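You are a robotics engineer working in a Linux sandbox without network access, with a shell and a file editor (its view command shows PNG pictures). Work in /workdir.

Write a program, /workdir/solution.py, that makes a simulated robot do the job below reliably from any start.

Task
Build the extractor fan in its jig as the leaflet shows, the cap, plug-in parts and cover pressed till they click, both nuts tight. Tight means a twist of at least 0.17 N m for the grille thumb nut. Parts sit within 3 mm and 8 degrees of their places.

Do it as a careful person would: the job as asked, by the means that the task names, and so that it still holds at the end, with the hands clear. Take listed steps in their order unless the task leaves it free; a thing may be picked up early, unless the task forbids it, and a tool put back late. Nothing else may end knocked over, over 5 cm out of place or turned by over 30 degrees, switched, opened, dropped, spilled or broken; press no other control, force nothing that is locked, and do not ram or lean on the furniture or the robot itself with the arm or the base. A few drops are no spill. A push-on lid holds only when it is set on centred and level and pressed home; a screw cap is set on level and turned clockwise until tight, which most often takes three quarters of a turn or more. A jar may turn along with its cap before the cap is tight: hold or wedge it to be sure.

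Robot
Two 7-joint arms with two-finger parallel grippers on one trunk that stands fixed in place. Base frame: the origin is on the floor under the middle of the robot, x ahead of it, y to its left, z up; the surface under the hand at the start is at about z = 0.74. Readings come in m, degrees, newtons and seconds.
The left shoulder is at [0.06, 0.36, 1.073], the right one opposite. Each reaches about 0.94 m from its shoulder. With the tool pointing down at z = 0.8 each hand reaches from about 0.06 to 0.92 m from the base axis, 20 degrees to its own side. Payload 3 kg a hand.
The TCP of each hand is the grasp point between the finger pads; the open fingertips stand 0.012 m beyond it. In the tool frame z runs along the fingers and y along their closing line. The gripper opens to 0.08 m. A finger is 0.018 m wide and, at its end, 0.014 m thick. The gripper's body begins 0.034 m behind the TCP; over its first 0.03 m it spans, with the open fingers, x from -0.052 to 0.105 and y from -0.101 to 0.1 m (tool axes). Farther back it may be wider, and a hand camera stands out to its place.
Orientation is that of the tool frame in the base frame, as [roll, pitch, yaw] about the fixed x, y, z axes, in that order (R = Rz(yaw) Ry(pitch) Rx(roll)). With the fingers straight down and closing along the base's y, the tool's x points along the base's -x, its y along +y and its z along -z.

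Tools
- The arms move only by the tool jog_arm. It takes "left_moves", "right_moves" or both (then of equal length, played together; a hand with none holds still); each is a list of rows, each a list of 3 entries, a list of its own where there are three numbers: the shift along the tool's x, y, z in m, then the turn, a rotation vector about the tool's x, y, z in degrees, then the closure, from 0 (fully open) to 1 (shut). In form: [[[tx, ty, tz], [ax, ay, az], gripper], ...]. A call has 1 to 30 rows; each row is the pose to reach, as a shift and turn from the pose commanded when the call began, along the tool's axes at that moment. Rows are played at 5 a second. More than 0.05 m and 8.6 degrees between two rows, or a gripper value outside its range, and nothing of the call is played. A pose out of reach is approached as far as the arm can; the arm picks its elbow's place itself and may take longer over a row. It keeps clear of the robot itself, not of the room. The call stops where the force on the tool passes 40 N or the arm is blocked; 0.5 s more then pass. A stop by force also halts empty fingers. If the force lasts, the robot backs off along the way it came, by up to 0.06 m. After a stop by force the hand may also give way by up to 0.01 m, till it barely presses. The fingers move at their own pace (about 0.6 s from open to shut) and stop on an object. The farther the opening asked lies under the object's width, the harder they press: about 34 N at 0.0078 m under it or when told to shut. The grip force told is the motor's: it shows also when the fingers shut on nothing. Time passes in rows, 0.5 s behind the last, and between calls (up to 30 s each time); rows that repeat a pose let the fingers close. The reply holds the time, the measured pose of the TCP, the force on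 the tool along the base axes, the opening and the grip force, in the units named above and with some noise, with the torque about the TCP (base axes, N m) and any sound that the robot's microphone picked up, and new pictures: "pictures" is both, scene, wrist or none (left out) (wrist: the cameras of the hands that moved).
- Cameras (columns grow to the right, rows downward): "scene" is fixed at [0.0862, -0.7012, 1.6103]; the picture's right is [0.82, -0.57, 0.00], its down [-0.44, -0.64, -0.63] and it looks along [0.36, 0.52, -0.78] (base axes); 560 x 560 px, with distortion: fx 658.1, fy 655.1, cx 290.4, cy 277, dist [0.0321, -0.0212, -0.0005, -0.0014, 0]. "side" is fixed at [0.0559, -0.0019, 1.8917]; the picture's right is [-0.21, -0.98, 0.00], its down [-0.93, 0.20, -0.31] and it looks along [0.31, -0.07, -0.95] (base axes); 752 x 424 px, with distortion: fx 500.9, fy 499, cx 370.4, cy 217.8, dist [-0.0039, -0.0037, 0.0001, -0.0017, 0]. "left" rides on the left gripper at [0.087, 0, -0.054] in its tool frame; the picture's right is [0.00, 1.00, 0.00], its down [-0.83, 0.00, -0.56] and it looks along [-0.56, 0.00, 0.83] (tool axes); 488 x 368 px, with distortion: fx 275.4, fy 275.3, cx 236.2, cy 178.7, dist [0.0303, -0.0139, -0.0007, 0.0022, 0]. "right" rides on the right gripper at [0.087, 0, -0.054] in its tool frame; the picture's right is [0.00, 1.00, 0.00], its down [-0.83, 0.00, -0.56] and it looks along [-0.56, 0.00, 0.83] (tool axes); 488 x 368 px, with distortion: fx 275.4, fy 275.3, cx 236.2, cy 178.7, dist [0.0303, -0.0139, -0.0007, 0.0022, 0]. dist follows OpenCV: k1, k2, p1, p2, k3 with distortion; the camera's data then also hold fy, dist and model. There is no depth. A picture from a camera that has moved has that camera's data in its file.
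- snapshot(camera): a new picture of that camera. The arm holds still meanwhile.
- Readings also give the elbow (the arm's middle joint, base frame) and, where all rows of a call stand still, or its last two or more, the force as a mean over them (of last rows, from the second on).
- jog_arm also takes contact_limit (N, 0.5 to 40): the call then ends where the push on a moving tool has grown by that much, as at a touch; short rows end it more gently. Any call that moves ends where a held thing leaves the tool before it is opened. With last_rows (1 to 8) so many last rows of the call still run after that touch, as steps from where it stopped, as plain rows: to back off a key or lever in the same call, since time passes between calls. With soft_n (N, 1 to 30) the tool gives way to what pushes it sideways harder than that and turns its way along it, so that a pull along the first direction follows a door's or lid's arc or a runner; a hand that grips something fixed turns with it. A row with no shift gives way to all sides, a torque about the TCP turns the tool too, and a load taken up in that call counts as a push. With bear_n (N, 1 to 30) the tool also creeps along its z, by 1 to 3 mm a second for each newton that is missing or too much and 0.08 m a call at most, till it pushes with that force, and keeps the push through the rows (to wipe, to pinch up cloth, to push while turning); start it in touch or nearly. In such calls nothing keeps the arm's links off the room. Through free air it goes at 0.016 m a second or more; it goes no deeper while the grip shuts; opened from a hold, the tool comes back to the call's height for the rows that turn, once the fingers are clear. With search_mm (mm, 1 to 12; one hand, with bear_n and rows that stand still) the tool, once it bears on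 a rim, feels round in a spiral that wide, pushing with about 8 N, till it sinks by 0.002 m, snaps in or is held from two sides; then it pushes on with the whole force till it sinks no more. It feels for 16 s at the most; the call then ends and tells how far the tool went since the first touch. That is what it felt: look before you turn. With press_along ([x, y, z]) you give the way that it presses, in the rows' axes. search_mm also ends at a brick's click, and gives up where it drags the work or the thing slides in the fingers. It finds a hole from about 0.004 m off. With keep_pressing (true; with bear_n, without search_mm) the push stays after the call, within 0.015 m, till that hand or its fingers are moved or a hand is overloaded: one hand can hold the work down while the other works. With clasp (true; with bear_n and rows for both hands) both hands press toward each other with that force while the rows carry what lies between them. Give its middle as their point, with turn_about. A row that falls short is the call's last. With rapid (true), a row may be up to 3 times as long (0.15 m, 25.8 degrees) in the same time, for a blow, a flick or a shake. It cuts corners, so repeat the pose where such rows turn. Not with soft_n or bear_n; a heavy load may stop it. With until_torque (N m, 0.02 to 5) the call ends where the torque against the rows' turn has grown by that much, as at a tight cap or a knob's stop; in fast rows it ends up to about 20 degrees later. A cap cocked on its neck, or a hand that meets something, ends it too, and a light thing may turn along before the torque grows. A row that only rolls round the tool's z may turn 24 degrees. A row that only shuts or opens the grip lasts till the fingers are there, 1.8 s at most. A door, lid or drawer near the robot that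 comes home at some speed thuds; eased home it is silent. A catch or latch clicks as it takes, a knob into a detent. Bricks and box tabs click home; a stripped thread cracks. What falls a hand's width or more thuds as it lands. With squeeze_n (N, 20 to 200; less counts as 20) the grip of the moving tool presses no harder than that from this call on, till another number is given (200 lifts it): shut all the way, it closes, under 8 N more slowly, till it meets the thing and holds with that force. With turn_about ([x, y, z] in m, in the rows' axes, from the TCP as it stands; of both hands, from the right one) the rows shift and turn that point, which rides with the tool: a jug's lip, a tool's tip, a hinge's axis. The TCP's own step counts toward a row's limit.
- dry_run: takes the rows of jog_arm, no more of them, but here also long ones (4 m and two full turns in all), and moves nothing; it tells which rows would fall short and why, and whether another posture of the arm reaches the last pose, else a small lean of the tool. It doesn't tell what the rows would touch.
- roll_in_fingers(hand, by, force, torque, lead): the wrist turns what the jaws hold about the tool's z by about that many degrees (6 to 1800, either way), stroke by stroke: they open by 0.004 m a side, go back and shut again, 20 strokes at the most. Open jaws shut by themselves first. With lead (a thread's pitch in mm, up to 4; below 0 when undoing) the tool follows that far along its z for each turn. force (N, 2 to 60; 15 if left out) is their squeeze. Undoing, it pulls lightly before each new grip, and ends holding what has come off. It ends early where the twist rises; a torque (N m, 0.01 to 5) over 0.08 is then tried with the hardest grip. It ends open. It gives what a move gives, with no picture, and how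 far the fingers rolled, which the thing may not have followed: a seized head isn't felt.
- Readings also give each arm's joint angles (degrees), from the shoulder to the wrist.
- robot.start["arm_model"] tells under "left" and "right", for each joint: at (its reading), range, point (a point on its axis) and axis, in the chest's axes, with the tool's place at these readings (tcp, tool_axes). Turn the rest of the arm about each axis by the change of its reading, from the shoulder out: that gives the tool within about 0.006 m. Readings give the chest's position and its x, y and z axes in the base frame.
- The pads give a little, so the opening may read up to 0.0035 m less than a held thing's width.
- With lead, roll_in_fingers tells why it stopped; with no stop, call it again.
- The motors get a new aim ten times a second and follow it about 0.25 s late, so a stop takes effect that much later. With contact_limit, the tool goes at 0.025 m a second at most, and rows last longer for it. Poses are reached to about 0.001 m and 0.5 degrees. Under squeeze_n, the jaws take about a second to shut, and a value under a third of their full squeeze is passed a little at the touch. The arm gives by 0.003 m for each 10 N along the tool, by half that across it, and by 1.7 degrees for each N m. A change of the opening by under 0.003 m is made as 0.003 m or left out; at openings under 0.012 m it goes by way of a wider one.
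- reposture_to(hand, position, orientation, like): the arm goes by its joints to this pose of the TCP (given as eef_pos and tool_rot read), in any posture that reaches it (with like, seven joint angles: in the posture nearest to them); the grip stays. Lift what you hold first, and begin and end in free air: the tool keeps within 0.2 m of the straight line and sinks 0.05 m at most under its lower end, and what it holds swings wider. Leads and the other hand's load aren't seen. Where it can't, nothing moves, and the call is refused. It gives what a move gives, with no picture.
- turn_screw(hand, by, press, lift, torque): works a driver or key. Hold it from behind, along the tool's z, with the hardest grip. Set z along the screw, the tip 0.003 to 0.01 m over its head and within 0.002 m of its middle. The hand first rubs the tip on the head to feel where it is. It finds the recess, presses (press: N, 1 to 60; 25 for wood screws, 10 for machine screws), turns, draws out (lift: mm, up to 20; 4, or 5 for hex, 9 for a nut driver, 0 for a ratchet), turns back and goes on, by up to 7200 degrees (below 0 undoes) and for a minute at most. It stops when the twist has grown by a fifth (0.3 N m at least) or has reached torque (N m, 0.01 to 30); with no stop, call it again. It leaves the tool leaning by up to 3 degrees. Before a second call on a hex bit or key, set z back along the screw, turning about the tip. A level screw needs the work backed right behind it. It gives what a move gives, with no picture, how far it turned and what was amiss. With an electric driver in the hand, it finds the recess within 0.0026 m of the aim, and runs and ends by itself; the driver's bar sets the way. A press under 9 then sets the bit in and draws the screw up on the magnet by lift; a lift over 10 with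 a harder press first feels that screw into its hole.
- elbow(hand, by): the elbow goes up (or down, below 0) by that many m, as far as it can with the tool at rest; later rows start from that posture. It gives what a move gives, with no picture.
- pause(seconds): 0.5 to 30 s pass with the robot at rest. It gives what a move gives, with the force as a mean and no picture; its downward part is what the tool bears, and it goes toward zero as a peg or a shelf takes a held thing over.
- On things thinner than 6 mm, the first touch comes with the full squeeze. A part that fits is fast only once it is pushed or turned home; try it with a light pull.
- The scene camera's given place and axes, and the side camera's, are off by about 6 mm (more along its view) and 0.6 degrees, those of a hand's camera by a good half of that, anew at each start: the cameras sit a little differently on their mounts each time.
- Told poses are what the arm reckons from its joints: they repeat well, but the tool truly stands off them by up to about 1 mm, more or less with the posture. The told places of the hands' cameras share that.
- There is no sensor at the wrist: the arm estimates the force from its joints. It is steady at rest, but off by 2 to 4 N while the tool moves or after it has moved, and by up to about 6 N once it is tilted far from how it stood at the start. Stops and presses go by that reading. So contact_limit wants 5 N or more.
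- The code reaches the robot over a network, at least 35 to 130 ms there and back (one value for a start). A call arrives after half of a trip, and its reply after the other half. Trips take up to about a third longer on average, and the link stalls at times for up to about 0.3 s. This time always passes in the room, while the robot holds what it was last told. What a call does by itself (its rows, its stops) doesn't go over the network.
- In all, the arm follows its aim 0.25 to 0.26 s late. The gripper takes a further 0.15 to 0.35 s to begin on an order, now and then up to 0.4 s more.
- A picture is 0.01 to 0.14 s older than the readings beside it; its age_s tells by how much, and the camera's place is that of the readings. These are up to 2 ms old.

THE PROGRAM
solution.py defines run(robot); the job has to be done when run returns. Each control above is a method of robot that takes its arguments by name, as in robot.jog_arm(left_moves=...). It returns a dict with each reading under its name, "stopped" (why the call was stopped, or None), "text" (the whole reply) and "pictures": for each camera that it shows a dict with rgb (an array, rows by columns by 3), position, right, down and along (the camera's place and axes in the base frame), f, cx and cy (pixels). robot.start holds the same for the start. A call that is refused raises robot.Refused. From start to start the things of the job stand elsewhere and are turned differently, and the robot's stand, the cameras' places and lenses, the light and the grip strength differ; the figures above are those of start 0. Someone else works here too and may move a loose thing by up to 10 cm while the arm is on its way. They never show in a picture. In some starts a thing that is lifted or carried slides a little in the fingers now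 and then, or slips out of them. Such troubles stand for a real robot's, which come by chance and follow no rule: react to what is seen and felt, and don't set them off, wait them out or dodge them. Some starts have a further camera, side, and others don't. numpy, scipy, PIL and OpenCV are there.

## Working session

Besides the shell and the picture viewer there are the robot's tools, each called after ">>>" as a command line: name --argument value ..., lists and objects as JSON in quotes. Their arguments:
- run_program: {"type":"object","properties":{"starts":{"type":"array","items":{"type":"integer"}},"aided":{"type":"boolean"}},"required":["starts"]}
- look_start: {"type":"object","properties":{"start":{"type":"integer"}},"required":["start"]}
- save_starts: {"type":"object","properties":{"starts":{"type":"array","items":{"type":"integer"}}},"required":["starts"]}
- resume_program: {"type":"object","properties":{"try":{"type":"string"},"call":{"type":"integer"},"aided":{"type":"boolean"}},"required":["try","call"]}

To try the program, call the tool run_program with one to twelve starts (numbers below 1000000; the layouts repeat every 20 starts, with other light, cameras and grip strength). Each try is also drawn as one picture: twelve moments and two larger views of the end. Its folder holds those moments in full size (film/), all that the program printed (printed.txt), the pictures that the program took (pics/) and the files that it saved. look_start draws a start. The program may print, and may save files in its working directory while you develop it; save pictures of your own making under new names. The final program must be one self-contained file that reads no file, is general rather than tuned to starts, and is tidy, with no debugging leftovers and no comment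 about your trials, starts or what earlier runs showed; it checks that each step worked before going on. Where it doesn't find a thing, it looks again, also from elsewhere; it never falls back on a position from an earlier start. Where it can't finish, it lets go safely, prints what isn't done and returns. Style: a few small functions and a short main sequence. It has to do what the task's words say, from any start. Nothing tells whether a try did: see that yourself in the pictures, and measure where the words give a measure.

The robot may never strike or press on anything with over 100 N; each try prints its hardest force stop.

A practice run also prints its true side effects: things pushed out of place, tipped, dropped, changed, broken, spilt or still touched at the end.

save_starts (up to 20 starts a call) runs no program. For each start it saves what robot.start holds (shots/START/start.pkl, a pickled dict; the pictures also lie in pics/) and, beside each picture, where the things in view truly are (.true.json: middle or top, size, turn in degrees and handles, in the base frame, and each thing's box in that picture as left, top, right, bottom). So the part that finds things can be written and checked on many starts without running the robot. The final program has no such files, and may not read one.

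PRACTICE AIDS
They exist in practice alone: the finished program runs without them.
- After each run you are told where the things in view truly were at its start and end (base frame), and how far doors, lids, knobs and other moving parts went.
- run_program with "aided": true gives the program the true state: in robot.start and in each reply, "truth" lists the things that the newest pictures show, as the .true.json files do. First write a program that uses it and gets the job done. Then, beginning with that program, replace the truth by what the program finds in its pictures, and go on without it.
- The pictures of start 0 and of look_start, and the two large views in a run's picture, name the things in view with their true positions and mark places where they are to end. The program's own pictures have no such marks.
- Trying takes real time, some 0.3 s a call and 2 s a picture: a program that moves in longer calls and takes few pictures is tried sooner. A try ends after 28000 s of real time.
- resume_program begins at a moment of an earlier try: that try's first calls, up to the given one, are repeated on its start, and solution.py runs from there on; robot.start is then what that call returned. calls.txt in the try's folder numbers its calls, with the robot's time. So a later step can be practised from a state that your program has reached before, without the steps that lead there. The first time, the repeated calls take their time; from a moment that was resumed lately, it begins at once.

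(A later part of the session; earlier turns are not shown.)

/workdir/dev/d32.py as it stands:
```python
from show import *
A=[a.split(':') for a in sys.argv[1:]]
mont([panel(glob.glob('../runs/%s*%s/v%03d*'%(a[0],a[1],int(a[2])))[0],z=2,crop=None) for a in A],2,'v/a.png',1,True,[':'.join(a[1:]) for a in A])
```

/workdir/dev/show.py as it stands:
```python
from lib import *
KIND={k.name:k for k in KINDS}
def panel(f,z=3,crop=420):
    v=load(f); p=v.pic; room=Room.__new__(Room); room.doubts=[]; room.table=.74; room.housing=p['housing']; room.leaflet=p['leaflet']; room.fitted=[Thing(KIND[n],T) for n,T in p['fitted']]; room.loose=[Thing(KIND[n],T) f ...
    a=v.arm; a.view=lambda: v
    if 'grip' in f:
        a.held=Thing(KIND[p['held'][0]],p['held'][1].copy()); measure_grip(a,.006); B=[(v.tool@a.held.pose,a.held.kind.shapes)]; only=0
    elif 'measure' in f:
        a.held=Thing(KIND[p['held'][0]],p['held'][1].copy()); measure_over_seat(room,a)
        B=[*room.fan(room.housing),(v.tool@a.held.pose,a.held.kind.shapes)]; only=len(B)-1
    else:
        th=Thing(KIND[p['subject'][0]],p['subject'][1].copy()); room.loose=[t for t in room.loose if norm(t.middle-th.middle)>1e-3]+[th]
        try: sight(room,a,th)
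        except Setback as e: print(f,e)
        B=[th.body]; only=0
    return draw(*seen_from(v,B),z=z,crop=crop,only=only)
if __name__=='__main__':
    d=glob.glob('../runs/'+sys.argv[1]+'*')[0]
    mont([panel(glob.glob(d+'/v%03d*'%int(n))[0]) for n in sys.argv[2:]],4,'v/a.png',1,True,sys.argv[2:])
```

>>> run_program --starts '[152,160,161,162,163,164,165,166,167,168,169,170]' --aided true

```text
start 152: the program ran to its end; ended at 2353 s after 1111 calls; force stops 1, the hardest at 40 N; side effects: none; picture: runs/033_start152/film.png
truly, at the start (base frame, m): fan motor middle [0.457, 0.115, 0.775], turned 130.0 degrees; fan impeller middle [0.454, 0.273, 0.753], turned -109.0 degrees; capacitor middle [0.357, -0.262, 0.753], turned -64.0 degrees; grille spacer middle [0.478, -0.303, 0.755], turned -93.0 degrees; grille spacer middle [0.633, -0.45, 0.755], turned 99.0 degrees; fan grille middle [0.619, 0.243, 0.749], turned 172.0 degrees; shaft cap middle [0.671, -0.018, 0.747], turned -52.0 degrees; timer module middle [0.397, -0.019, 0.748], turned 92.0 degrees; damp sensor middle [0.415, -0.234, 0.748], turned -139.0 degrees; terminal block middle [0.479, -0.238, 0.747], turned 53.0 degrees; wiring cover middle [0.724, -0.268, 0.756], turned -88.0 degrees; grille thumb nut middle [0.552, -0.217, 0.747], turned 116.0 degrees; grille thumb nut middle [0.436, -0.385, 0.747], turned 30.0 degrees; fan housing middle [0.545, -0.05, 0.807], turned -90.0 degrees; extractor fan leaflet middle [0.822, 0.045, 0.873], turned -91.0 degrees
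truly, at the end (base frame, m): 
Trying again: the damp sensor slipped out of the fingers.
Trying again: the wiring cover slipped out of the fingers.
Trying again: the wiring cover would not go in.
Trying again: the wiring cover was not found.
Trying again: the wiring cover would not go in.
Trying again: the wiring cover would not go in.
Trying again: the wiring cover is not where it was.
Trying again: the wiring cover would not go in.
Trying again: the wiring cover would not go in.
Trying again: the wiring cover would not go in.
Trying again: the wiring cover is not where it was.
Stopped: the wiring cover is not where it was. Not fitted: wiring cover, spacer, spacer, grille, thumb nut, thumb nut.

start 160: the program ran to its end; ended at 1204 s after 521 calls; force stops 0; side effects: none; picture: runs/033_start160/film.png
truly, at the start (base frame, m): fan motor middle [0.355, 0.134, 0.775], turned 116.0 degrees; fan impeller middle [0.375, 0.336, 0.753], turned -141.0 degrees; capacitor middle [0.632, -0.143, 0.753], turned -119.0 degrees; grille spacer middle [0.303, -0.117, 0.755], turned -3.0 degrees; grille spacer middle [0.57, -0.196, 0.755], turned 55.0 degrees; fan grille middle [0.556, 0.337, 0.749], turned -54.0 degrees; shaft cap middle [0.341, 0.199, 0.747], turned 57.0 degrees; timer module middle [0.652, -0.037, 0.748], turned 90.0 degrees; damp sensor middle [0.37, -0.089, 0.748], turned -136.0 degrees; terminal block middle [0.437, -0.427, 0.747], turned 168.0 degrees; wiring cover middle [0.609, -0.407, 0.756], turned 69.0 degrees; grille thumb nut middle [0.482, -0.241, 0.747], turned -77.0 degrees; grille thumb nut middle [0.339, -0.185, 0.747], turned 18.0 degrees; fan housing middle [0.495, -0.05, 0.807], turned -90.0 degrees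; extractor fan leaflet middle [0.799, -0.172, 0.873], turned -90.0 degrees
truly, at the end (base frame, m): fan motor middle [0.495, -0.025, 0.797], turned 102.0 degrees; fan impeller middle [0.495, -0.024, 0.81], turned -178.0 degrees; grille spacer middle [0.446, 0.024, 0.828], turned 27.0 degrees; grille spacer middle [0.543, -0.074, 0.828], turned 71.0 degrees; fan grille middle [0.495, -0.025, 0.852], turned -90.0 degrees; shaft cap middle [0.495, -0.025, 0.83], turned 27.0 degrees; damp sensor middle [0.478, -0.119, 0.825], turned 178.0 degrees; terminal block middle [0.539, -0.119, 0.825], turned -91.0 degrees; wiring cover middle [0.494, -0.119, 0.829], turned 90.0 degrees; grille thumb nut middle [0.544, -0.074, 0.855], turned -72.0 degrees; grille thumb nut middle [0.446, 0.024, 0.855], turned 100.0 degrees

start 161: the program ran to its end; ended at 1235 s after 660 calls; force stops 0; side effects: none; picture: runs/033_start161/film.png
truly, at the start (base frame, m): fan motor middle [0.448, 0.178, 0.775], turned 66.0 degrees; fan impeller middle [0.514, 0.332, 0.753], turned -25.0 degrees; capacitor middle [0.52, -0.308, 0.753], turned 145.0 degrees; grille spacer middle [0.399, -0.235, 0.755], turned -48.0 degrees; grille spacer middle [0.551, -0.237, 0.755], turned -151.0 degrees; fan grille middle [0.772, 0.249, 0.749], turned 28.0 degrees; shaft cap middle [0.581, 0.216, 0.747], turned -22.0 degrees; timer module middle [0.403, 0.055, 0.748], turned -4.0 degrees; damp sensor middle [0.723, -0.296, 0.748], turned 66.0 degrees; terminal block middle [0.595, -0.257, 0.747], turned 62.0 degrees; wiring cover middle [0.739, -0.013, 0.756], turned -160.0 degrees; grille thumb nut middle [0.433, -0.096, 0.747], turned -106.0 degrees; grille thumb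 nut middle [0.611, -0.203, 0.747], turned -39.0 degrees; fan housing middle [0.595, -0.05, 0.807], turned -90.0 degrees
truly, at the end (base frame, m): fan motor middle [0.595, -0.024, 0.797], turned 70.0 degrees; fan impeller middle [0.596, -0.024, 0.81], turned -44.0 degrees; capacitor middle [0.52, -0.308, 0.753], turned 145.0 degrees; grille spacer middle [0.399, -0.235, 0.755], turned -48.0 degrees; grille spacer middle [0.551, -0.237, 0.755], turned -151.0 degrees; fan grille middle [0.772, 0.249, 0.749], turned 28.0 degrees; shaft cap middle [0.595, -0.024, 0.83], turned -39.0 degrees; timer module middle [0.403, 0.055, 0.748], turned -4.0 degrees; damp sensor middle [0.723, -0.296, 0.748], turned 66.0 degrees; terminal block middle [0.595, -0.257, 0.747], turned 62.0 degrees; wiring cover middle [0.624, 0.203, 0.756], turned -150.0 degrees; grille thumb nut middle [0.433, -0.096, 0.747], turned -106.0 degrees; grille thumb nut middle [0.611, -0.203, 0.747], turned -39.0 degrees
Trying again: the motor is not where it was.
Trying again: the left hand was stopped on its way.
Trying again: the shaft cap could not be stood upright.
Trying again: the shaft cap was not found.
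Trying again: the shaft cap was not found.
Trying again: the shaft cap was not found.
Trying again: the shaft cap was not found.
Trying again: the shaft cap was not found.
Trying again: the shaft cap was not found.
Trying again: the shaft cap was not found.
Trying again: the shaft cap was not found.
Stopped: the shaft cap was not found. Not fitted: shaft cap, damp sensor, timer module, terminal block, capacitor, wiring cover, spacer, spacer, grille, thumb nut, thumb nut.

start 162: the program ran to its end; ended at 1468 s after 647 calls; force stops 0; side effects: none; picture: runs/033_start162/film.png
truly, at the start (base frame, m): fan motor middle [0.339, 0.156, 0.775], turned -42.0 degrees; fan impeller middle [0.355, 0.336, 0.753], turned -21.0 degrees; capacitor middle [0.452, -0.122, 0.753], turned 130.0 degrees; grille spacer middle [0.378, -0.091, 0.755], turned -44.0 degrees; grille spacer middle [0.447, -0.33, 0.755], turned -22.0 degrees; fan grille middle [0.501, 0.283, 0.749], turned -175.0 degrees; shaft cap middle [0.682, -0.057, 0.747], turned -164.0 degrees; timer module middle [0.299, -0.262, 0.748], turned 79.0 degrees; damp sensor middle [0.409, -0.166, 0.748], turned 107.0 degrees; terminal block middle [0.353, 0.056, 0.747], turned -30.0 degrees; wiring cover middle [0.615, -0.158, 0.756], turned -10.0 degrees; grille thumb nut middle [0.527, -0.113, 0.747], turned -5.0 degrees; grille thumb nut middle [0.327, -0.176, 0.747], turned 168.0 degrees; fan housing middle [0.495, 0.05, 0.807], turned -90.0 degrees; extractor fan leaflet middle [0.829, 0.083, 0.873], turned -90.0 degrees
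truly, at the end (base frame, m): fan motor middle [0.496, 0.076, 0.797], turned -56.0 degrees; fan impeller middle [0.497, 0.076, 0.81], turned -44.0 degrees; capacitor middle [0.51, -0.018, 0.826], turned 159.0 degrees; grille spacer middle [0.545, 0.026, 0.828], turned -30.0 degrees; grille spacer middle [0.447, 0.124, 0.828], turned 23.0 degrees; fan grille middle [0.496, 0.075, 0.852], turned 90.0 degrees; shaft cap middle [0.496, 0.076, 0.83], turned -179.0 degrees; timer module middle [0.451, -0.019, 0.825], turned 90.0 degrees; damp sensor middle [0.48, -0.019, 0.825], turned 90.0 degrees; terminal block middle [0.541, -0.019, 0.825], turned 91.0 degrees; wiring cover middle [0.496, -0.019, 0.829], turned -90.0 degrees; grille thumb nut middle [0.545, 0.026, 0.855], turned -14.0 degrees; grille thumb nut middle [0.446, 0.124, 0.855], turned -171.0 degrees
Trying again: the terminal block is not where it was.
Trying again: the right hand fell short.

start 163: the program ran to its end; ended at 1249 s after 533 calls; force stops 0; side effects: none; picture: runs/033_start163/film.png
truly, at the start (base frame, m): fan motor middle [0.321, -0.015, 0.775], turned 95.0 degrees; fan impeller middle [0.294, 0.433, 0.753], turned 19.0 degrees; capacitor middle [0.557, -0.041, 0.753], turned 53.0 degrees; grille spacer middle [0.302, 0.088, 0.755], turned 26.0 degrees; grille spacer middle [0.274, 0.041, 0.755], turned 104.0 degrees; fan grille middle [0.53, 0.386, 0.749], turned -99.0 degrees; shaft cap middle [0.586, 0.188, 0.747], turned 42.0 degrees; timer module middle [0.374, -0.177, 0.748], turned 136.0 degrees; damp sensor middle [0.431, -0.243, 0.748], turned 73.0 degrees; terminal block middle [0.512, -0.056, 0.747], turned 61.0 degrees; wiring cover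 middle [0.483, -0.152, 0.756], turned -98.0 degrees; grille thumb nut middle [0.394, -0.084, 0.747], turned 98.0 degrees; grille thumb nut middle [0.62, 0.019, 0.747], turned 100.0 degrees; extractor fan leaflet middle [0.757, -0.003, 0.873], turned -88.0 degrees; fan housing middle [0.445, 0.1, 0.807], turned -90.0 degrees
truly, at the end (base frame, m): fan motor middle [0.446, 0.126, 0.797], turned 102.0 degrees; fan impeller middle [0.447, 0.125, 0.81], turned -38.0 degrees; capacitor middle [0.458, 0.031, 0.826], turned 67.0 degrees; grille spacer middle [0.494, 0.075, 0.828], turned -65.0 degrees; grille spacer middle [0.397, 0.174, 0.828], turned 164.0 degrees; fan grille middle [0.445, 0.124, 0.852], turned -91.0 degrees; shaft cap middle [0.446, 0.126, 0.83], turned 10.0 degrees; timer module middle [0.4, 0.031, 0.825], turned 90.0 degrees; damp sensor middle [0.429, 0.031, 0.825], turned 89.0 degrees; terminal block middle [0.49, 0.031, 0.825], turned -92.0 degrees; wiring cover middle [0.445, 0.031, 0.829], turned -90.0 degrees; grille thumb nut middle [0.397, 0.174, 0.855], turned 45.0 degrees; grille thumb nut middle [0.494, 0.075, 0.855], turned -82.0 degrees

start 164: the program ran to its end; ended at 1216 s after 540 calls; force stops 0; side effects: none; picture: runs/033_start164/film.png
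truly, at the start (base frame, m): fan motor middle [0.48, 0.142, 0.775], turned 40.0 degrees; fan impeller middle [0.472, 0.285, 0.753], turned 157.0 degrees; capacitor middle [0.778, -0.139, 0.753], turned 149.0 degrees; grille spacer middle [0.62, -0.18, 0.755], turned -180.0 degrees; grille spacer middle [0.522, -0.053, 0.755], turned -108.0 degrees; fan grille middle [0.548, 0.494, 0.749], turned -114.0 degrees; shaft cap middle [0.623, 0.288, 0.747], turned -159.0 degrees; timer module middle [0.46, -0.107, 0.748], turned 26.0 degrees; damp sensor middle [0.722, -0.172, 0.748], turned -60.0 degrees; terminal block middle [0.653, -0.218, 0.747], turned -10.0 degrees; wiring cover middle [0.64, -0.095, 0.756], turned -40.0 degrees; grille thumb nut middle [0.739, -0.077, 0.747], turned -10.0 degrees; grille thumb nut middle [0.459, -0.044, 0.747], turned 29.0 degrees; fan housing middle [0.645, 0.1, 0.807], turned -90.0 degrees
truly, at the end (base frame, m): fan motor middle [0.645, 0.125, 0.797], turned 36.0 degrees; fan impeller middle [0.644, 0.125, 0.81], turned 134.0 degrees; capacitor middle [0.658, 0.03, 0.826], turned 165.0 degrees; grille spacer middle [0.596, 0.174, 0.828], turned -150.0 degrees; grille spacer middle [0.693, 0.075, 0.828], turned 146.0 degrees; fan grille middle [0.645, 0.124, 0.852], turned -90.0 degrees; shaft cap middle [0.645, 0.125, 0.83], turned -92.0 degrees; timer module middle [0.599, 0.03, 0.825], turned 90.0 degrees; damp sensor middle [0.628, 0.03, 0.825], turned -1.0 degrees; terminal block middle [0.689, 0.03, 0.825], turned -90.0 degrees; wiring cover middle [0.644, 0.03, 0.829], turned -90.0 degrees; grille thumb nut middle [0.693, 0.075, 0.855], turned -19.0 degrees; grille thumb nut middle [0.596, 0.173, 0.855], turned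 48.0 degrees
Trying again: the motor slipped out of the fingers.

start 165: the program ran to its end; ended at 2384 s after 1125 calls; force stops 0; side effects: none; picture: runs/033_start165/film.png
truly, at the start (base frame, m): fan motor middle [0.347, 0.196, 0.775], turned 166.0 degrees; fan impeller middle [0.543, 0.338, 0.753], turned -30.0 degrees; capacitor middle [0.335, -0.047, 0.753], turned -106.0 degrees; grille spacer middle [0.513, -0.201, 0.755], turned -70.0 degrees; grille spacer middle [0.662, -0.031, 0.755], turned 10.0 degrees; fan grille middle [0.715, 0.358, 0.749], turned 10.0 degrees; shaft cap middle [0.484, 0.244, 0.747], turned 167.0 degrees; timer module middle [0.363, 0.025, 0.748], turned 13.0 degrees; damp sensor middle [0.404, -0.364, 0.748], turned 58.0 degrees; terminal block middle [0.56, -0.258, 0.747], turned 83.0 degrees; wiring cover middle [0.513, -0.379, 0.756], turned 168.0 degrees; grille thumb nut middle [0.367, -0.096, 0.747], turned -145.0 degrees; grille thumb nut middle [0.44, -0.14, 0.747], turned 137.0 degrees; fan housing middle [0.495, 0.05, 0.807], turned -90.0 degrees; extractor fan leaflet middle [0.802, -0.023, 0.873], turned -91.0 degrees
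truly, at the end (base frame, m): fan motor middle [0.496, 0.076, 0.797], turned 151.0 degrees; fan impeller middle [0.496, 0.075, 0.81], turned -58.0 degrees; capacitor middle [0.51, -0.019, 0.826], turned -98.0 degrees; grille spacer middle [0.549, -0.186, 0.747], turned -76.0 degrees; grille spacer middle [0.662, -0.031, 0.755], turned 10.0 degrees; fan grille middle [0.715, 0.358, 0.749], turned 10.0 degrees; shaft cap middle [0.496, 0.076, 0.83], turned 90.0 degrees; timer module middle [0.451, -0.019, 0.825], turned -89.0 degrees; damp sensor middle [0.48, -0.019, 0.825], turned 92.0 degrees; terminal block middle [0.541, -0.018, 0.825], turned 90.0 degrees; wiring cover middle [0.504, -0.445, 0.756], turned -90.0 degrees; grille thumb nut middle [0.367, -0.096, 0.747], turned -145.0 degrees; grille thumb nut middle [0.44, -0.14, 0.747], turned 137.0 degrees
Trying again: the timer module slipped out of the fingers.
Trying again: the terminal block slipped out of the fingers.
Trying again: the wiring cover slipped out of the fingers.
Trying again: the wiring cover would not go in.
Trying again: the wiring cover would not go in.
Trying again: the wiring cover would not go in.
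Trying again: the wiring cover would not go in.
Trying again: the wiring cover slipped out of the fingers.
Trying again: the wiring cover would not go in.
Trying again: the wiring cover would not go in.
Trying again: the wiring cover would not go in.
Trying again: the wiring cover would not go in.
Stopped: the wiring cover would not go in. Not fitted: wiring cover, spacer, spacer, grille, thumb nut, thumb nut.

start 166: the program ran to its end; ended at 1410 s after 572 calls; force stops 0; side effects: none; picture: runs/033_start166/film.png
truly, at the start (base frame, m): fan motor middle [0.493, 0.297, 0.775], turned -128.0 degrees; fan impeller middle [0.652, 0.394, 0.753], turned -7.0 degrees; capacitor middle [0.743, 0.029, 0.753], turned 154.0 degrees; grille spacer middle [0.467, 0.101, 0.755], turned 128.0 degrees; grille spacer middle [0.381, -0.233, 0.755], turned -85.0 degrees; fan grille middle [0.711, 0.191, 0.749], turned 97.0 degrees; shaft cap middle [0.416, 0.097, 0.747], turned -91.0 degrees; timer module middle [0.573, -0.356, 0.748], turned 3.0 degrees; damp sensor middle [0.524, 0.193, 0.748], turned 89.0 degrees; terminal block middle [0.447, -0.075, 0.747], turned 61.0 degrees; wiring cover middle [0.787, -0.306, 0.756], turned 8.0 degrees; grille thumb nut middle [0.725, -0.157, 0.747], turned 144.0 degrees; grille thumb nut middle [0.44, -0.415, 0.747], turned -140.0 degrees; fan housing middle [0.595, 0.0, 0.807], turned -90.0 degrees; extractor fan leaflet middle [0.922, 0.099, 0.873], turned -84.0 degrees
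truly, at the end (base frame, m): fan motor middle [0.595, 0.025, 0.797], turned -156.0 degrees; fan impeller middle [0.596, 0.025, 0.81], turned -42.0 degrees; capacitor middle [0.609, -0.069, 0.826], turned 153.0 degrees; grille spacer middle [0.644, -0.024, 0.828], turned 96.0 degrees; grille spacer middle [0.547, 0.074, 0.828], turned -45.0 degrees; fan grille middle [0.596, 0.025, 0.852], turned 90.0 degrees; shaft cap middle [0.595, 0.025, 0.83], turned -101.0 degrees; timer module middle [0.55, -0.069, 0.825], turned 90.0 degrees; damp sensor middle [0.579, -0.069, 0.825], turned 0.0 degrees; terminal block middle [0.64, -0.069, 0.825], turned 89.0 degrees; wiring cover middle [0.595, -0.069, 0.829], turned 89.0 degrees; grille thumb nut middle [0.644, -0.024, 0.855], turned 118.0 degrees; grille thumb nut middle [0.547, 0.074, 0.855], turned -109.0 degrees

start 167: the program ran to its end; ended at 1122 s after 472 calls; force stops 0; side effects: none; picture: runs/033_start167/film.png
truly, at the start (base frame, m): fan motor middle [0.277, -0.027, 0.775], turned -48.0 degrees; fan impeller middle [0.344, 0.371, 0.753], turned -151.0 degrees; capacitor middle [0.302, -0.339, 0.753], turned -113.0 degrees; grille spacer middle [0.351, -0.059, 0.755], turned -90.0 degrees; grille spacer middle [0.347, -0.165, 0.755], turned 38.0 degrees; fan grille middle [0.509, 0.313, 0.749], turned -88.0 degrees; shaft cap middle [0.289, 0.203, 0.747], turned -171.0 degrees; timer module middle [0.315, 0.053, 0.748], turned -45.0 degrees; damp sensor middle [0.583, -0.392, 0.748], turned -20.0 degrees; terminal block middle [0.393, -0.155, 0.747], turned 10.0 degrees; wiring cover middle [0.588, -0.152, 0.756], turned 64.0 degrees; grille thumb nut middle [0.314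, -0.234, 0.747], turned 48.0 degrees; grille thumb nut middle [0.516, -0.281, 0.747], turned -37.0 degrees; extractor fan leaflet middle [0.762, 0.131, 0.873], turned -95.0 degrees; fan housing middle [0.495, 0.05, 0.807], turned -90.0 degrees
truly, at the end (base frame, m): fan motor middle [0.496, 0.076, 0.797], turned -17.0 degrees; fan impeller middle [0.496, 0.076, 0.81], turned 179.0 degrees; capacitor middle [0.51, -0.019, 0.826], turned -79.0 degrees; grille spacer middle [0.545, 0.026, 0.828], turned -45.0 degrees; grille spacer middle [0.447, 0.124, 0.828], turned 90.0 degrees; fan grille middle [0.496, 0.075, 0.852], turned -90.0 degrees; shaft cap middle [0.496, 0.076, 0.83], turned 178.0 degrees; timer module middle [0.451, -0.019, 0.825], turned -91.0 degrees; terminal block middle [0.541, -0.019, 0.825], turned -91.0 degrees; wiring cover middle [0.496, -0.019, 0.829], turned 90.0 degrees; grille thumb nut middle [0.447, 0.124, 0.855], turned -63.0 degrees; grille thumb nut middle [0.545, 0.026, 0.855], turned -16.0 degrees

start 168: the program ran to its end; ended at 1363 s after 563 calls; force stops 0; side effects: none; picture: runs/033_start168/film.png
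truly, at the start (base frame, m): fan motor middle [0.545, 0.227, 0.775], turned 18.0 degrees; fan impeller middle [0.325, 0.222, 0.753], turned 45.0 degrees; capacitor middle [0.511, -0.156, 0.753], turned -58.0 degrees; grille spacer middle [0.36, -0.332, 0.755], turned 58.0 degrees; grille spacer middle [0.329, 0.015, 0.755], turned 17.0 degrees; fan grille middle [0.412, 0.409, 0.749], turned -2.0 degrees; shaft cap middle [0.455, 0.22, 0.747], turned -117.0 degrees; timer module middle [0.509, -0.344, 0.748], turned -157.0 degrees; damp sensor middle [0.304, -0.261, 0.748], turned -169.0 degrees; terminal block middle [0.339, 0.104, 0.747], turned 137.0 degrees; wiring cover middle [0.63, -0.031, 0.756], turned 11.0 degrees; grille thumb nut middle [0.299, -0.023, 0.747], turned 173.0 degrees; grille thumb nut middle [0.326, -0.082, 0.747], turned 164.0 degrees; fan housing middle [0.495, 0.05, 0.807], turned -90.0 degrees; extractor fan leaflet middle [0.811, 0.079, 0.873], turned -82.0 degrees
truly, at the end (base frame, m): fan motor middle [0.496, 0.075, 0.797], turned -28.0 degrees; fan impeller middle [0.496, 0.076, 0.81], turned 32.0 degrees; capacitor middle [0.508, -0.02, 0.826], turned -122.0 degrees; grille spacer middle [0.447, 0.124, 0.828], turned 89.0 degrees; grille spacer middle [0.544, 0.025, 0.828], turned 79.0 degrees; fan grille middle [0.495, 0.075, 0.852], turned -91.0 degrees; shaft cap middle [0.496, 0.075, 0.83], turned -134.0 degrees; timer module middle [0.449, -0.018, 0.825], turned -91.0 degrees; damp sensor middle [0.478, -0.019, 0.825], turned 179.0 degrees; terminal block middle [0.539, -0.02, 0.825], turned 90.0 degrees; wiring cover middle [0.494, -0.019, 0.829], turned 89.0 degrees; grille thumb nut middle [0.447, 0.125, 0.855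], turned -172.0 degrees; grille thumb nut middle [0.544, 0.025, 0.855], turned 168.0 degrees
Trying again: the damp sensor slipped out of the fingers.

start 169: the program ran to its end; ended at 1220 s after 534 calls; force stops 1, the hardest at 40 N; side effects: none; picture: runs/033_start169/film.png
truly, at the start (base frame, m): fan motor middle [0.397, 0.22, 0.775], turned 67.0 degrees; fan impeller middle [0.452, 0.118, 0.753], turned 171.0 degrees; capacitor middle [0.569, -0.192, 0.753], turned 17.0 degrees; grille spacer middle [0.569, -0.283, 0.755], turned 48.0 degrees; grille spacer middle [0.507, -0.382, 0.755], turned -70.0 degrees; fan grille middle [0.524, 0.314, 0.749], turned -48.0 degrees; shaft cap middle [0.726, -0.095, 0.747], turned 61.0 degrees; timer module middle [0.787, -0.413, 0.748], turned -169.0 degrees; damp sensor middle [0.711, -0.317, 0.748], turned -140.0 degrees; terminal block middle [0.42, 0.004, 0.747], turned -25.0 degrees; wiring cover middle [0.517, -0.267, 0.756], turned -4.0 degrees; grille thumb nut middle [0.463, -0.166, 0.747], turned 121.0 degrees; grille thumb nut middle [0.429, -0.351, 0.747], turned -158.0 degrees; fan housing middle [0.595, -0.05, 0.807], turned -90.0 degrees; extractor fan leaflet middle [0.883, -0.145, 0.873], turned -94.0 degrees
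truly, at the end (base frame, m): fan motor middle [0.595, -0.025, 0.797], turned 32.0 degrees; fan impeller middle [0.594, -0.025, 0.81], turned 153.0 degrees; capacitor middle [0.608, -0.119, 0.826], turned 16.0 degrees; grille spacer middle [0.644, -0.074, 0.828], turned 62.0 degrees; grille spacer middle [0.547, 0.025, 0.828], turned -25.0 degrees; fan grille middle [0.595, -0.025, 0.852], turned -91.0 degrees; shaft cap middle [0.595, -0.025, 0.83], turned 59.0 degrees; timer module middle [0.549, -0.118, 0.825], turned -90.0 degrees; damp sensor middle [0.578, -0.119, 0.825], turned 178.0 degrees; terminal block middle [0.639, -0.12, 0.825], turned -91.0 degrees; wiring cover middle [0.594, -0.119, 0.829], turned -91.0 degrees; grille thumb nut middle [0.644, -0.075, 0.855], turned 140.0 degrees; grille thumb nut middle [0.547, 0.025, 0.855], turned -140.0 degrees

start 170: the program ran to its end; ended at 1211 s after 512 calls; force stops 0; side effects: none; picture: runs/033_start170/film.png
truly, at the start (base frame, m): fan motor middle [0.519, 0.265, 0.775], turned -55.0 degrees; fan impeller middle [0.408, 0.189, 0.753], turned 135.0 degrees; capacitor middle [0.392, 0.048, 0.753], turned -86.0 degrees; grille spacer middle [0.726, -0.358, 0.755], turned 109.0 degrees; grille spacer middle [0.419, -0.346, 0.755], turned 43.0 degrees; fan grille middle [0.703, 0.303, 0.749], turned 46.0 degrees; shaft cap middle [0.354, 0.069, 0.747], turned 73.0 degrees; timer module middle [0.48, -0.182, 0.748], turned 38.0 degrees; damp sensor middle [0.355, -0.231, 0.748], turned 26.0 degrees; terminal block middle [0.482, -0.374, 0.747], turned 9.0 degrees; wiring cover middle [0.564, -0.239, 0.756], turned 176.0 degrees; grille thumb nut middle [0.396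, -0.275, 0.747], turned 30.0 degrees; grille thumb nut middle [0.665, -0.096, 0.747], turned 10.0 degrees; fan housing middle [0.545, 0.0, 0.807], turned -90.0 degrees; extractor fan leaflet middle [0.84, -0.054, 0.873], turned -81.0 degrees
truly, at the end (base frame, m): fan motor middle [0.545, 0.025, 0.797], turned -84.0 degrees; fan impeller middle [0.544, 0.026, 0.81], turned 136.0 degrees; capacitor middle [0.559, -0.069, 0.826], turned -85.0 degrees; grille spacer middle [0.593, -0.024, 0.828], turned 137.0 degrees; grille spacer middle [0.496, 0.075, 0.828], turned 93.0 degrees; fan grille middle [0.545, 0.026, 0.852], turned 90.0 degrees; shaft cap middle [0.545, 0.025, 0.83], turned 89.0 degrees; timer module middle [0.5, -0.069, 0.825], turned 90.0 degrees; damp sensor middle [0.529, -0.069, 0.825], turned 0.0 degrees; terminal block middle [0.59, -0.069, 0.825], turned 91.0 degrees; wiring cover middle [0.545, -0.069, 0.829], turned 90.0 degrees; grille thumb nut middle [0.496, 0.074, 0.855], turned 51.0 degrees; grille thumb nut middle [0.594, -0.024, 0.855], turned -21.0 degrees
```

```bash
cd /workdir; for s in 165 152; do echo == $s; awk '/PART wiring/{f=1} f' runs/033_start$s/log.txt | grep -E "PART|SETBACK|SIGHT|GRIP|HOME|HAND" | cut -c1-175 | head -22; done
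```

```text
== 165
 801.5 PART wiring cover
 809.8 SIGHT v091 wiring cover like 0.81 n 1 hits [0.97 0.97] up 1 moved [-0.06  0.21] err [-0.3 -0.1  0. ] yaw 168.0 tilt 0
 814.8 GRIP v092 wiring cover [-0.1   0.18  0.14] hit 0.72 err [-0.  -0.1  0. ] yaw 168.0 tilt 0
 818.2 SETBACK Setback the wiring cover slipped out of the fingers
 873.0 PART wiring cover
 889.6 SIGHT v105 wiring cover like 0.49 n 7 hits [0.68 0.68] up 1 moved [-0.65  0.12] err [0. 0. 0.] yaw 10.0 tilt 180
 895.5 GRIP v106 wiring cover [0.35 0.52 0.31] hit 0.73 err [-0.2 -0.4  0.1] yaw 10.0 tilt 180
 901.4 HAND v107 wiring cover housing [-0.3   0.75  0.    0.54] held [ 0.   -0.18 -2.16  0.    0.   -0.46] hits 0.64 0.69 err [1.  0.2 1.8] yaw 91.0 tilt 180
 931.5 HAND v108 wiring cover housing [0.12 0.14 0.   0.1 ] held [ 0.   -0.1  -2.64  0.    0.    0.65] hits 0.62 0.63 err [ 0.9 -0.1  3.8] yaw 90.0 tilt 179
 961.4 HAND v109 wiring cover housing [0.49 0.03 0.   0.1 ] held [ 0.   -0.13 -0.21  0.    0.   -0.02] hits 0.58 0.58 err [0.9 0.3 4.4] yaw 91.0 tilt 179
 990.2 SETBACK Setback the wiring cover would not go in
1062.9 PART wiring cover
1077.7 SIGHT v122 wiring cover like 0.74 n 1 hits [0.69 0.69] up 1 moved [-0.34  0.62] 
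1082.5 GRIP v123 wiring cover [-0.35  0.42 -0.09] hit 0.88 err [-1.1  1.1  0. ] yaw -90.0 tilt 180
1088.0 HAND v124 wiring cover housing [ 0.22  1.2   0.   -0.79] held [ 0.    0.17 -0.53  0.    0.    0.07] hits 1.0 0.54 err [-1.5  0.9  0.2] yaw -89.0 tilt 180
1120.3 HAND v125 wiring cover housing [-0.13  0.44  0.    0.03] held [ 0.   -0.09  1.12  0.    0.   -0.12] hits 1.0 0.66 err [-1.1  1.4 -1.5] yaw -90.0 tilt 179
1150.5 HAND v126 wiring cover housing [ 0.14 -0.01  0.    0.01] held [ 0.   -0.14 -0.15  0.    0.    0.48] hits 1.0 0.6 err [-1.5  1.  -0.9] yaw -90.0 tilt 179
1177.4 SETBACK Setback the wiring cover would not go in
1248.1 PART wiring cover
1263.2 SIGHT v139 wiring cover like 0.74 n 1 hits [0.68 0.7 ] up 1 moved [-1.63  0.59] 
1268.0 GRIP v140 wiring cover [-0.33  0.16  0.25] hit 0.89 err [-0.7  0.7 -0.1] yaw -90.0 tilt 180
1273.5 HAND v141 wiring cover housing [-0.2  -0.    0.   -0.02] held [ 0.   -0.05 -0.46  0.    0.   -0.07] hits 1.0 0.65 err [-1.1  0.3  0.2] yaw -89.0 tilt 179
== 152
 914.3 PART wiring cover
 925.5 SIGHT v088 wiring cover like 0.89 n 1 hits [0.97 0.97] up 1 moved [-0.17  0.39] err [-0.5 -0.3  0. ] yaw -88.0 tilt 0
 930.6 GRIP v089 wiring cover [-0.37 -0.24 -0.02] hit 0.82 err [-0.2 -0.1 -0. ] yaw -88.0 tilt 0
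 933.2 SETBACK Setback the wiring cover slipped out of the fingers
 988.6 PART wiring cover
1007.0 SIGHT v102 wiring cover like 0.72 n 1 hits [0.94 0.94] up 1 moved [-0.24  0.17] err [-1.2 -0.7  0. ] yaw 115.0 tilt 180
1012.4 GRIP v103 wiring cover [ 0.28 -0.28 -0.06] hit 0.86 err [-1.5 -0.7  0. ] yaw 115.0 tilt 180
1017.3 HAND v104 wiring cover housing [-1.08 -1.48  0.   -0.31] held [ 0.   -0.32  0.32  0.    0.   -0.06] hits 1.0 0.75 err [-1.6 -0.4  0.5] yaw 90.0 tilt 180
1047.8 HAND v105 wiring cover housing [-0.19  0.25  0.    0.  ] held [0.   0.19 0.2  0.   0.   0.14] hits 1.0 0.74 err [-1.  -0.2  0.3] yaw 90.0 tilt 180
1078.4 HAND v106 wiring cover housing [ 0.08 -0.    0.    0.04] held [ 0.   -0.05  0.02  0.    0.   -0.09] hits 1.0 0.72 err [-1.1 -0.2  0.2] yaw 90.0 tilt 179
1108.3 SETBACK Setback the wiring cover would not go in
1179.0 PART wiring cover
1179.0 SETBACK Setback the wiring cover was not found
1254.7 PART wiring cover
1275.2 SIGHT v131 wiring cover like 0.62 n 7 hits [0.77 0.77] up 1 moved [-0.47  0.71] err [-1.  -0.3  0. ] yaw 90.0 tilt 180
1281.5 GRIP v132 wiring cover [ 0.2  -0.21 -0.29] hit 0.78 err [-1.2 -0.1 -0. ] yaw 90.0 tilt 180
1287.1 HAND v133 wiring cover housing [ 0.16 -0.06  0.    0.03] held [ 0.   -0.31 -0.41  0.    0.   -0.07] hits 1.0 0.51 err [-0.9 -1.   0.6] yaw 90.0 tilt 180
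1317.4 HAND v134 wiring cover housing [-0.07  0.27  0.    0.02] held [ 0.   -0.05 -0.18  0.    0.    0.16] hits 1.0 0.52 err [-1.  -0.3  0.7] yaw 90.0 tilt 180
1348.0 HAND v135 wiring cover housing [-0.11  0.02  0.   -0.01] held [ 0.   -0.01  0.22  0.    0.    0.08] hits 1.0 0.75 err [-1.7 -0.2 -0.1] yaw 90.0 tilt 180
1377.8 SETBACK Setback the wiring cover would not go in
1447.3 PART wiring cover
1470.8 SIGHT v148 wiring cover like 0.61 n 7 hits [0.63 0.63] up 1 moved [0.01 0.7 ] 
```

```bash
cd /workdir && awk '/PART shaft/{f=1} f' runs/033_start161/log.txt | grep -E "PART|SETBACK|SIGHT|GRIP|HOME|HAND|PLAN (way|make|set_down|fetch|sliding)" | cut -c1-175 | head -70; grep -B12 "SETBACK Setback the left hand was stopped" runs/033_start161/log.txt | cut -c1-290
```

```text
 289.5 PART shaft cap
 289.5 PLAN fetch 96 left [581.18 214.89 755.  ] twist 76 pitch -0 ease 1.00 bonus -0.00 then ease 1.00 twist 81
 294.6 SIGHT v044 shaft cap like 0.75 n 28 hits [1. 1.] up 1 moved [-0.12  1.81] err [0.1 0.7 0. ] yaw -22.0 tilt 0
 301.4 GRIP v045 shaft cap [0.56 0.03 0.  ] hit 0.66 err [-0.6  0.2  0. ] yaw -22.0 tilt 0
 305.9 HAND v046 shaft cap housing [0.04 0.27 0.   0.01] held [0.   0.02 0.29 0.   0.   0.  ] hits 0.91 0.66 err [-0.1  0.1 -0.5] yaw -37.0 tilt 0
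 317.8 HOME shaft cap clicked True
 317.8 SETBACK Setback the left hand was stopped on its way
 383.1 PART shaft cap
 383.1 PLAN fetch 96 None None 
 383.1 PLAN way_aside 384 None None 
 383.1 PLAN way_aside 3840 None None 
 383.1 PLAN way_aside 32 None None 
 383.1 PLAN way_aside 960 None None 
 383.1 PLAN sliding_plan 216 left [742.62 -13.46 784.  ] twist 84 pitch -0 ease 0.24 bonus 0.00 then ease 0.49 twist 76
 406.1 SIGHT v059 wiring cover like 0.56 n 7 hits [0.59 0.59] up 1 moved [-3.88  1.02] err [-0.3  0.6  0. ] yaw -160.0 tilt 0
 416.9 PLAN fetch 96 None None 
 416.9 PLAN way_aside 384 None None 
 416.9 PLAN way_aside 3840 None None 
 416.9 PLAN way_aside 32 None None 
 416.9 PLAN way_aside 960 left [763.89  86.65 769.89] twist -12 pitch -30 ease 1.00 bonus -0.13 
 423.8 SIGHT v060 wiring cover like 0.58 n 7 hits [0.82 0.83] up 1 moved [-0.06  0.16] err [-0.7  1.4  0. ] yaw -160.0 tilt 0
 430.5 GRIP v061 wiring cover [-0.7   0.06 -0.6 ] hit 0.21 err [0.2 1.7 0.4] yaw -168.0 tilt 0
 430.5 PLAN set_down 584 left [622.25 207.01 769.48] twist 0 pitch -30 ease 1.00 bonus 0.00 
 439.7 PLAN fetch 96 None None 
 439.7 PLAN way_aside 384 None None 
 439.7 PLAN way_aside 3840 None None 
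 439.7 PLAN way_aside 32 left [625.2  204.06 767.  ] twist 9 pitch -0 ease 1.00 bonus 0.00 
 443.3 SIGHT v062 wiring cover like 0.64 n 7 hits [0.86 0.91] up 1 moved [-0.5  -0.75] err [-0.3  1.3  0. ] yaw -150.0 tilt 0
 449.6 GRIP v063 wiring cover [0.18 0.38 0.14] hit 0.65 err [-0.6  0.8 -0. ] yaw -150.0 tilt 0
 449.6 PLAN set_down 621 left [623.94 203.35 766.74] twist 1 pitch -0 ease 1.00 bonus 0.00 
 457.9 PLAN fetch 96 None None 
 457.9 PLAN way_aside 384 None None 
 457.9 PLAN way_aside 3840 None None 
 457.9 PLAN way_aside 32 left [624.69 204.36 767.  ] twist 0 pitch -0 ease 1.00 bonus 0.00 
 460.8 SIGHT v064 wiring cover like 0.60 n 7 hits [0.91 0.92] up 1 moved [-0.2 -0.8] err [-0.5  0.6  0. ] yaw -150.0 tilt 0
 466.9 GRIP v065 wiring cover [-0.08  0.31  0.03] hit 0.61 err [-0.2  0.7  0. ] yaw -150.0 tilt 0
 466.9 PLAN set_down 621 left [623.68 203.94 766.9 ] twist 0 pitch -0 ease 1.00 bonus 0.00 
 475.5 PLAN fetch 96 None None 
 475.5 PLAN way_aside 384 None None 
 475.5 PLAN way_aside 3840 None None 
 475.5 PLAN way_aside 32 left [624.02 203.66 767.  ] twist 0 pitch -0 ease 1.00 bonus 0.00 
 478.3 SIGHT v066 wiring cover like 0.58 n 7 hits [0.87 0.78] up 1 moved [0.21 0.02] err [0.2 0.7 0. ] yaw -150.0 tilt 0
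 484.7 GRIP v067 wiring cover [0.32 0.32 0.18] hit 0.67 err [-0.5  1.2  0. ] yaw -150.0 tilt 0
 484.7 PLAN set_down 621 left [623.96 203.42 766.73] twist 1 pitch -0 ease 1.00 bonus 0.00 
 493.1 PLAN fetch 96 None None 
 493.1 PLAN way_aside 384 None None 
 493.1 PLAN way_aside 3840 None None 
 493.1 PLAN way_aside 32 left [623.85 203.89 767.  ] twist 0 pitch -0 ease 1.00 bonus 0.00 
 496.0 SIGHT v068 wiring cover like 0.60 n 7 hits [0.93 0.93] up 1 moved [ 0.16 -0.13] err [0.  0.8 0. ] yaw -150.0 tilt 0
 502.1 GRIP v069 wiring cover [-0.09  0.17  0.12] hit 0.67 err [-0.5  0.9  0. ] yaw -150.0 tilt 0
 502.1 PLAN set_down 621 left [624.   203.67 766.9 ] twist 1 pitch -0 ease 1.00 bonus 0.00 
 510.8 PLAN fetch 96 None None 
 510.8 PLAN way_aside 384 None None 
 510.8 PLAN way_aside 3840 None None 
 510.8 PLAN way_aside 32 left [624.43 203.49 767.  ] twist 0 pitch -0 ease 1.00 bonus 0.00 
 513.6 SIGHT v070 wiring cover like 0.58 n 7 hits [0.82 0.82] up 1 moved [-0.14  0.23] err [-0.7  0.7  0. ] yaw -150.0 tilt 0
 519.4 GRIP v071 wiring cover [0.02 0.18 0.15] hit 0.68 err [-0.7  0.7 -0. ] yaw -150.0 tilt 0
 519.4 PLAN set_down 621 left [624.   203.65 767.2 ] twist 1 pitch -0 ease 1.00 bonus 0.00 
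 528.1 PLAN fetch 96 None None 
 528.1 PLAN way_aside 384 None None 
 528.1 PLAN way_aside 3840 None None 
 528.1 PLAN way_aside 32 left [624.5  203.95 767.  ] twist 0 pitch -0 ease 1.00 bonus 0.00 
 530.6 SIGHT v072 wiring cover like 0.58 n 7 hits [0.71 0.7 ] up 1 moved [0.14 0.24] err [-0.4  1.2  0. ] yaw -150.0 tilt 0
 536.4 GRIP v073 wiring cover [-0.1   0.26  0.28] hit 0.66 err [0.1 1.3 0. ] yaw -150.0 tilt 0
 536.4 PLAN set_down 621 left [624.   203.46 767.  ] twist 1 pitch -0 ease 1.00 bonus 0.00 
 544.9 PLAN fetch 96 None None 
 544.9 PLAN way_aside 384 None None 
 544.9 PLAN way_aside 3840 None None 
 544.9 PLAN way_aside 32 left [624.2  203.74 767.  ] twist 0 pitch -0 ease 1.00 bonus 0.00 
 547.5 SIGHT v074 wiring cover like 0.58 n 7 hits [0.55 0.55] up 1 moved [ 0.18 -0.3 ] err [0.4 1.4 0. ] yaw -150.0 tilt 0
 304.3    . l follow<route<set_in          [595.7 -24.1 865.8] [179.7, 0.1, 179.7] w18.8 F [-0.1, 0.7, -0.9] miss [ 0.1 -0.  -0.8] q [ 73  44 -43 100  37  52  14] 
 305.1    . l follow<go<route              [595.2 -24.2 858.8] [179.8, 0.2, 179.8] w18.8 F [-0.1, -0.5, 0.4] miss [-0.4 -0.1  0.2] q [ 73  44 -43 100  37  51  14] 
 305.9    . l stay<view<measure_over_seat  [595.1 -24.  858.4] [179.8, 0.1, 179.8] w18.8 F [-0.2, -0.4, 0.3] miss [-0.4  0.1 -0.2] q [ 73  44 -43 100  37  51  14] 
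 305.9 HAND v046 shaft cap housing [0.04 0.27 0.   0.01] held [0.   0.02 0.29 0.   0.   0.  ] hits 0.91 0.66 err [-0.1  0.1 -0.5] yaw -37.0 tilt 0
 306.9    . l follow<go<set_in             [596.1 -23.7 851.5] [-179.9, -0.3, 179.8] w18.8 F [1.2, 0.0, -0.2] miss [ 0.5  0.1 -0.4] q [ 72  45 -42 100  38  51  13] 
 308.7    . l feel<set_in                  [595.9 -24.1 838.9] [-179.9, -0.3, 179.8] w18.8 F [1.4, 0.5, 0.5] miss [ 0.3 -0.3  5. ] q [ 71  46 -41 100  38  50  13] stopped in row 6 (left hand): the force on the tool changed by as much as was asked; the commanded pose now lies on the row's l
 310.9    . l stay<bear<set_in             [596.9 -24.8 834.9] [-179.9, 0.1, 179.9] w18.5 F [-5.0, 4.4, 30.1] miss [ 1.3 -1.  -4. ] q [ 71  46 -40  99  38  49  13] heard: snap
 313.1    . l stay<bear<set_in             [596.9 -24.9 834.9] [-179.9, 0.1, 179.8] w18.5 F [-4.9, 4.2, 30.0] miss [ 1.3 -1.1 -4. ] q [ 71  46 -40  99  38  49  13] 
 315.2    . l stay<ease_off<set_in         [595.7 -24.1 835.3] [-179.9, -0.2, 179.8] w18.5 F [1.8, -1.4, 1.6] miss [ 0.1 -0.3 -3.6] q [ 71  46 -40 100  38  49  13] 
 316.8    . l stay<set_fingers<let_go      [595.3 -24.6 833.8] [-179.9, -0.2, 179.8] w27.2 F [1.5, -1.7, -0.4] miss [-0.3 -0.8 -1.5] q [ 71  46 -40 100  38  49  13] 
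 317.8    . l follow<go<press_home         [595.6 -23.7 855.9] [-180.0, -0.2, 179.8] w26.0 F [0.7, -0.7, -1.6] miss [-0.   0.1 -5.1] q [ 72  44 -41 100  36  50  14] stopped in row 2 (left hand): the held thing left the tool; the commanded pose is now the measured one
 317.8 HOME shaft cap clicked True
 317.8 SETBACK Setback the left hand was stopped on its way
```

```bash
cd /workdir/dev && OMP_NUM_THREADS=1 python d32.py 033:165:91 033:165:105 033:165:122 033:152:102 033:152:131 033:152:132; grep -B3 "SETBACK Setback the right hand fell short" ../runs/033_start162/log.txt | cut -c1-330
```

```text
 496.5 SIGHT v058 terminal block like 0.95 n 1 hits [0.98 0.98] up -0 moved [ 0.36 -1.35] err [-0.5 -1.9  0. ] yaw -25.0 tilt 90
 496.5 LETTER v058 terminal block up -0 5.696
 497.4    . r follow<go<take               [288.7  -8.3 804.5] [179.6, 28.5, -115.2] w36.0 F [1.0, 0.7, -1.8] miss [-0.1  2.7 23. ] q [ 37  23  17 163  -1 -33 -13] right hand out of reach, approached as far as the arm can: row 1 (row 1: joint 6 at its end (1 is at the shoulder); short by 0.023 m and 2.0 degrees)
 497.4 SETBACK Setback the right hand fell short
```

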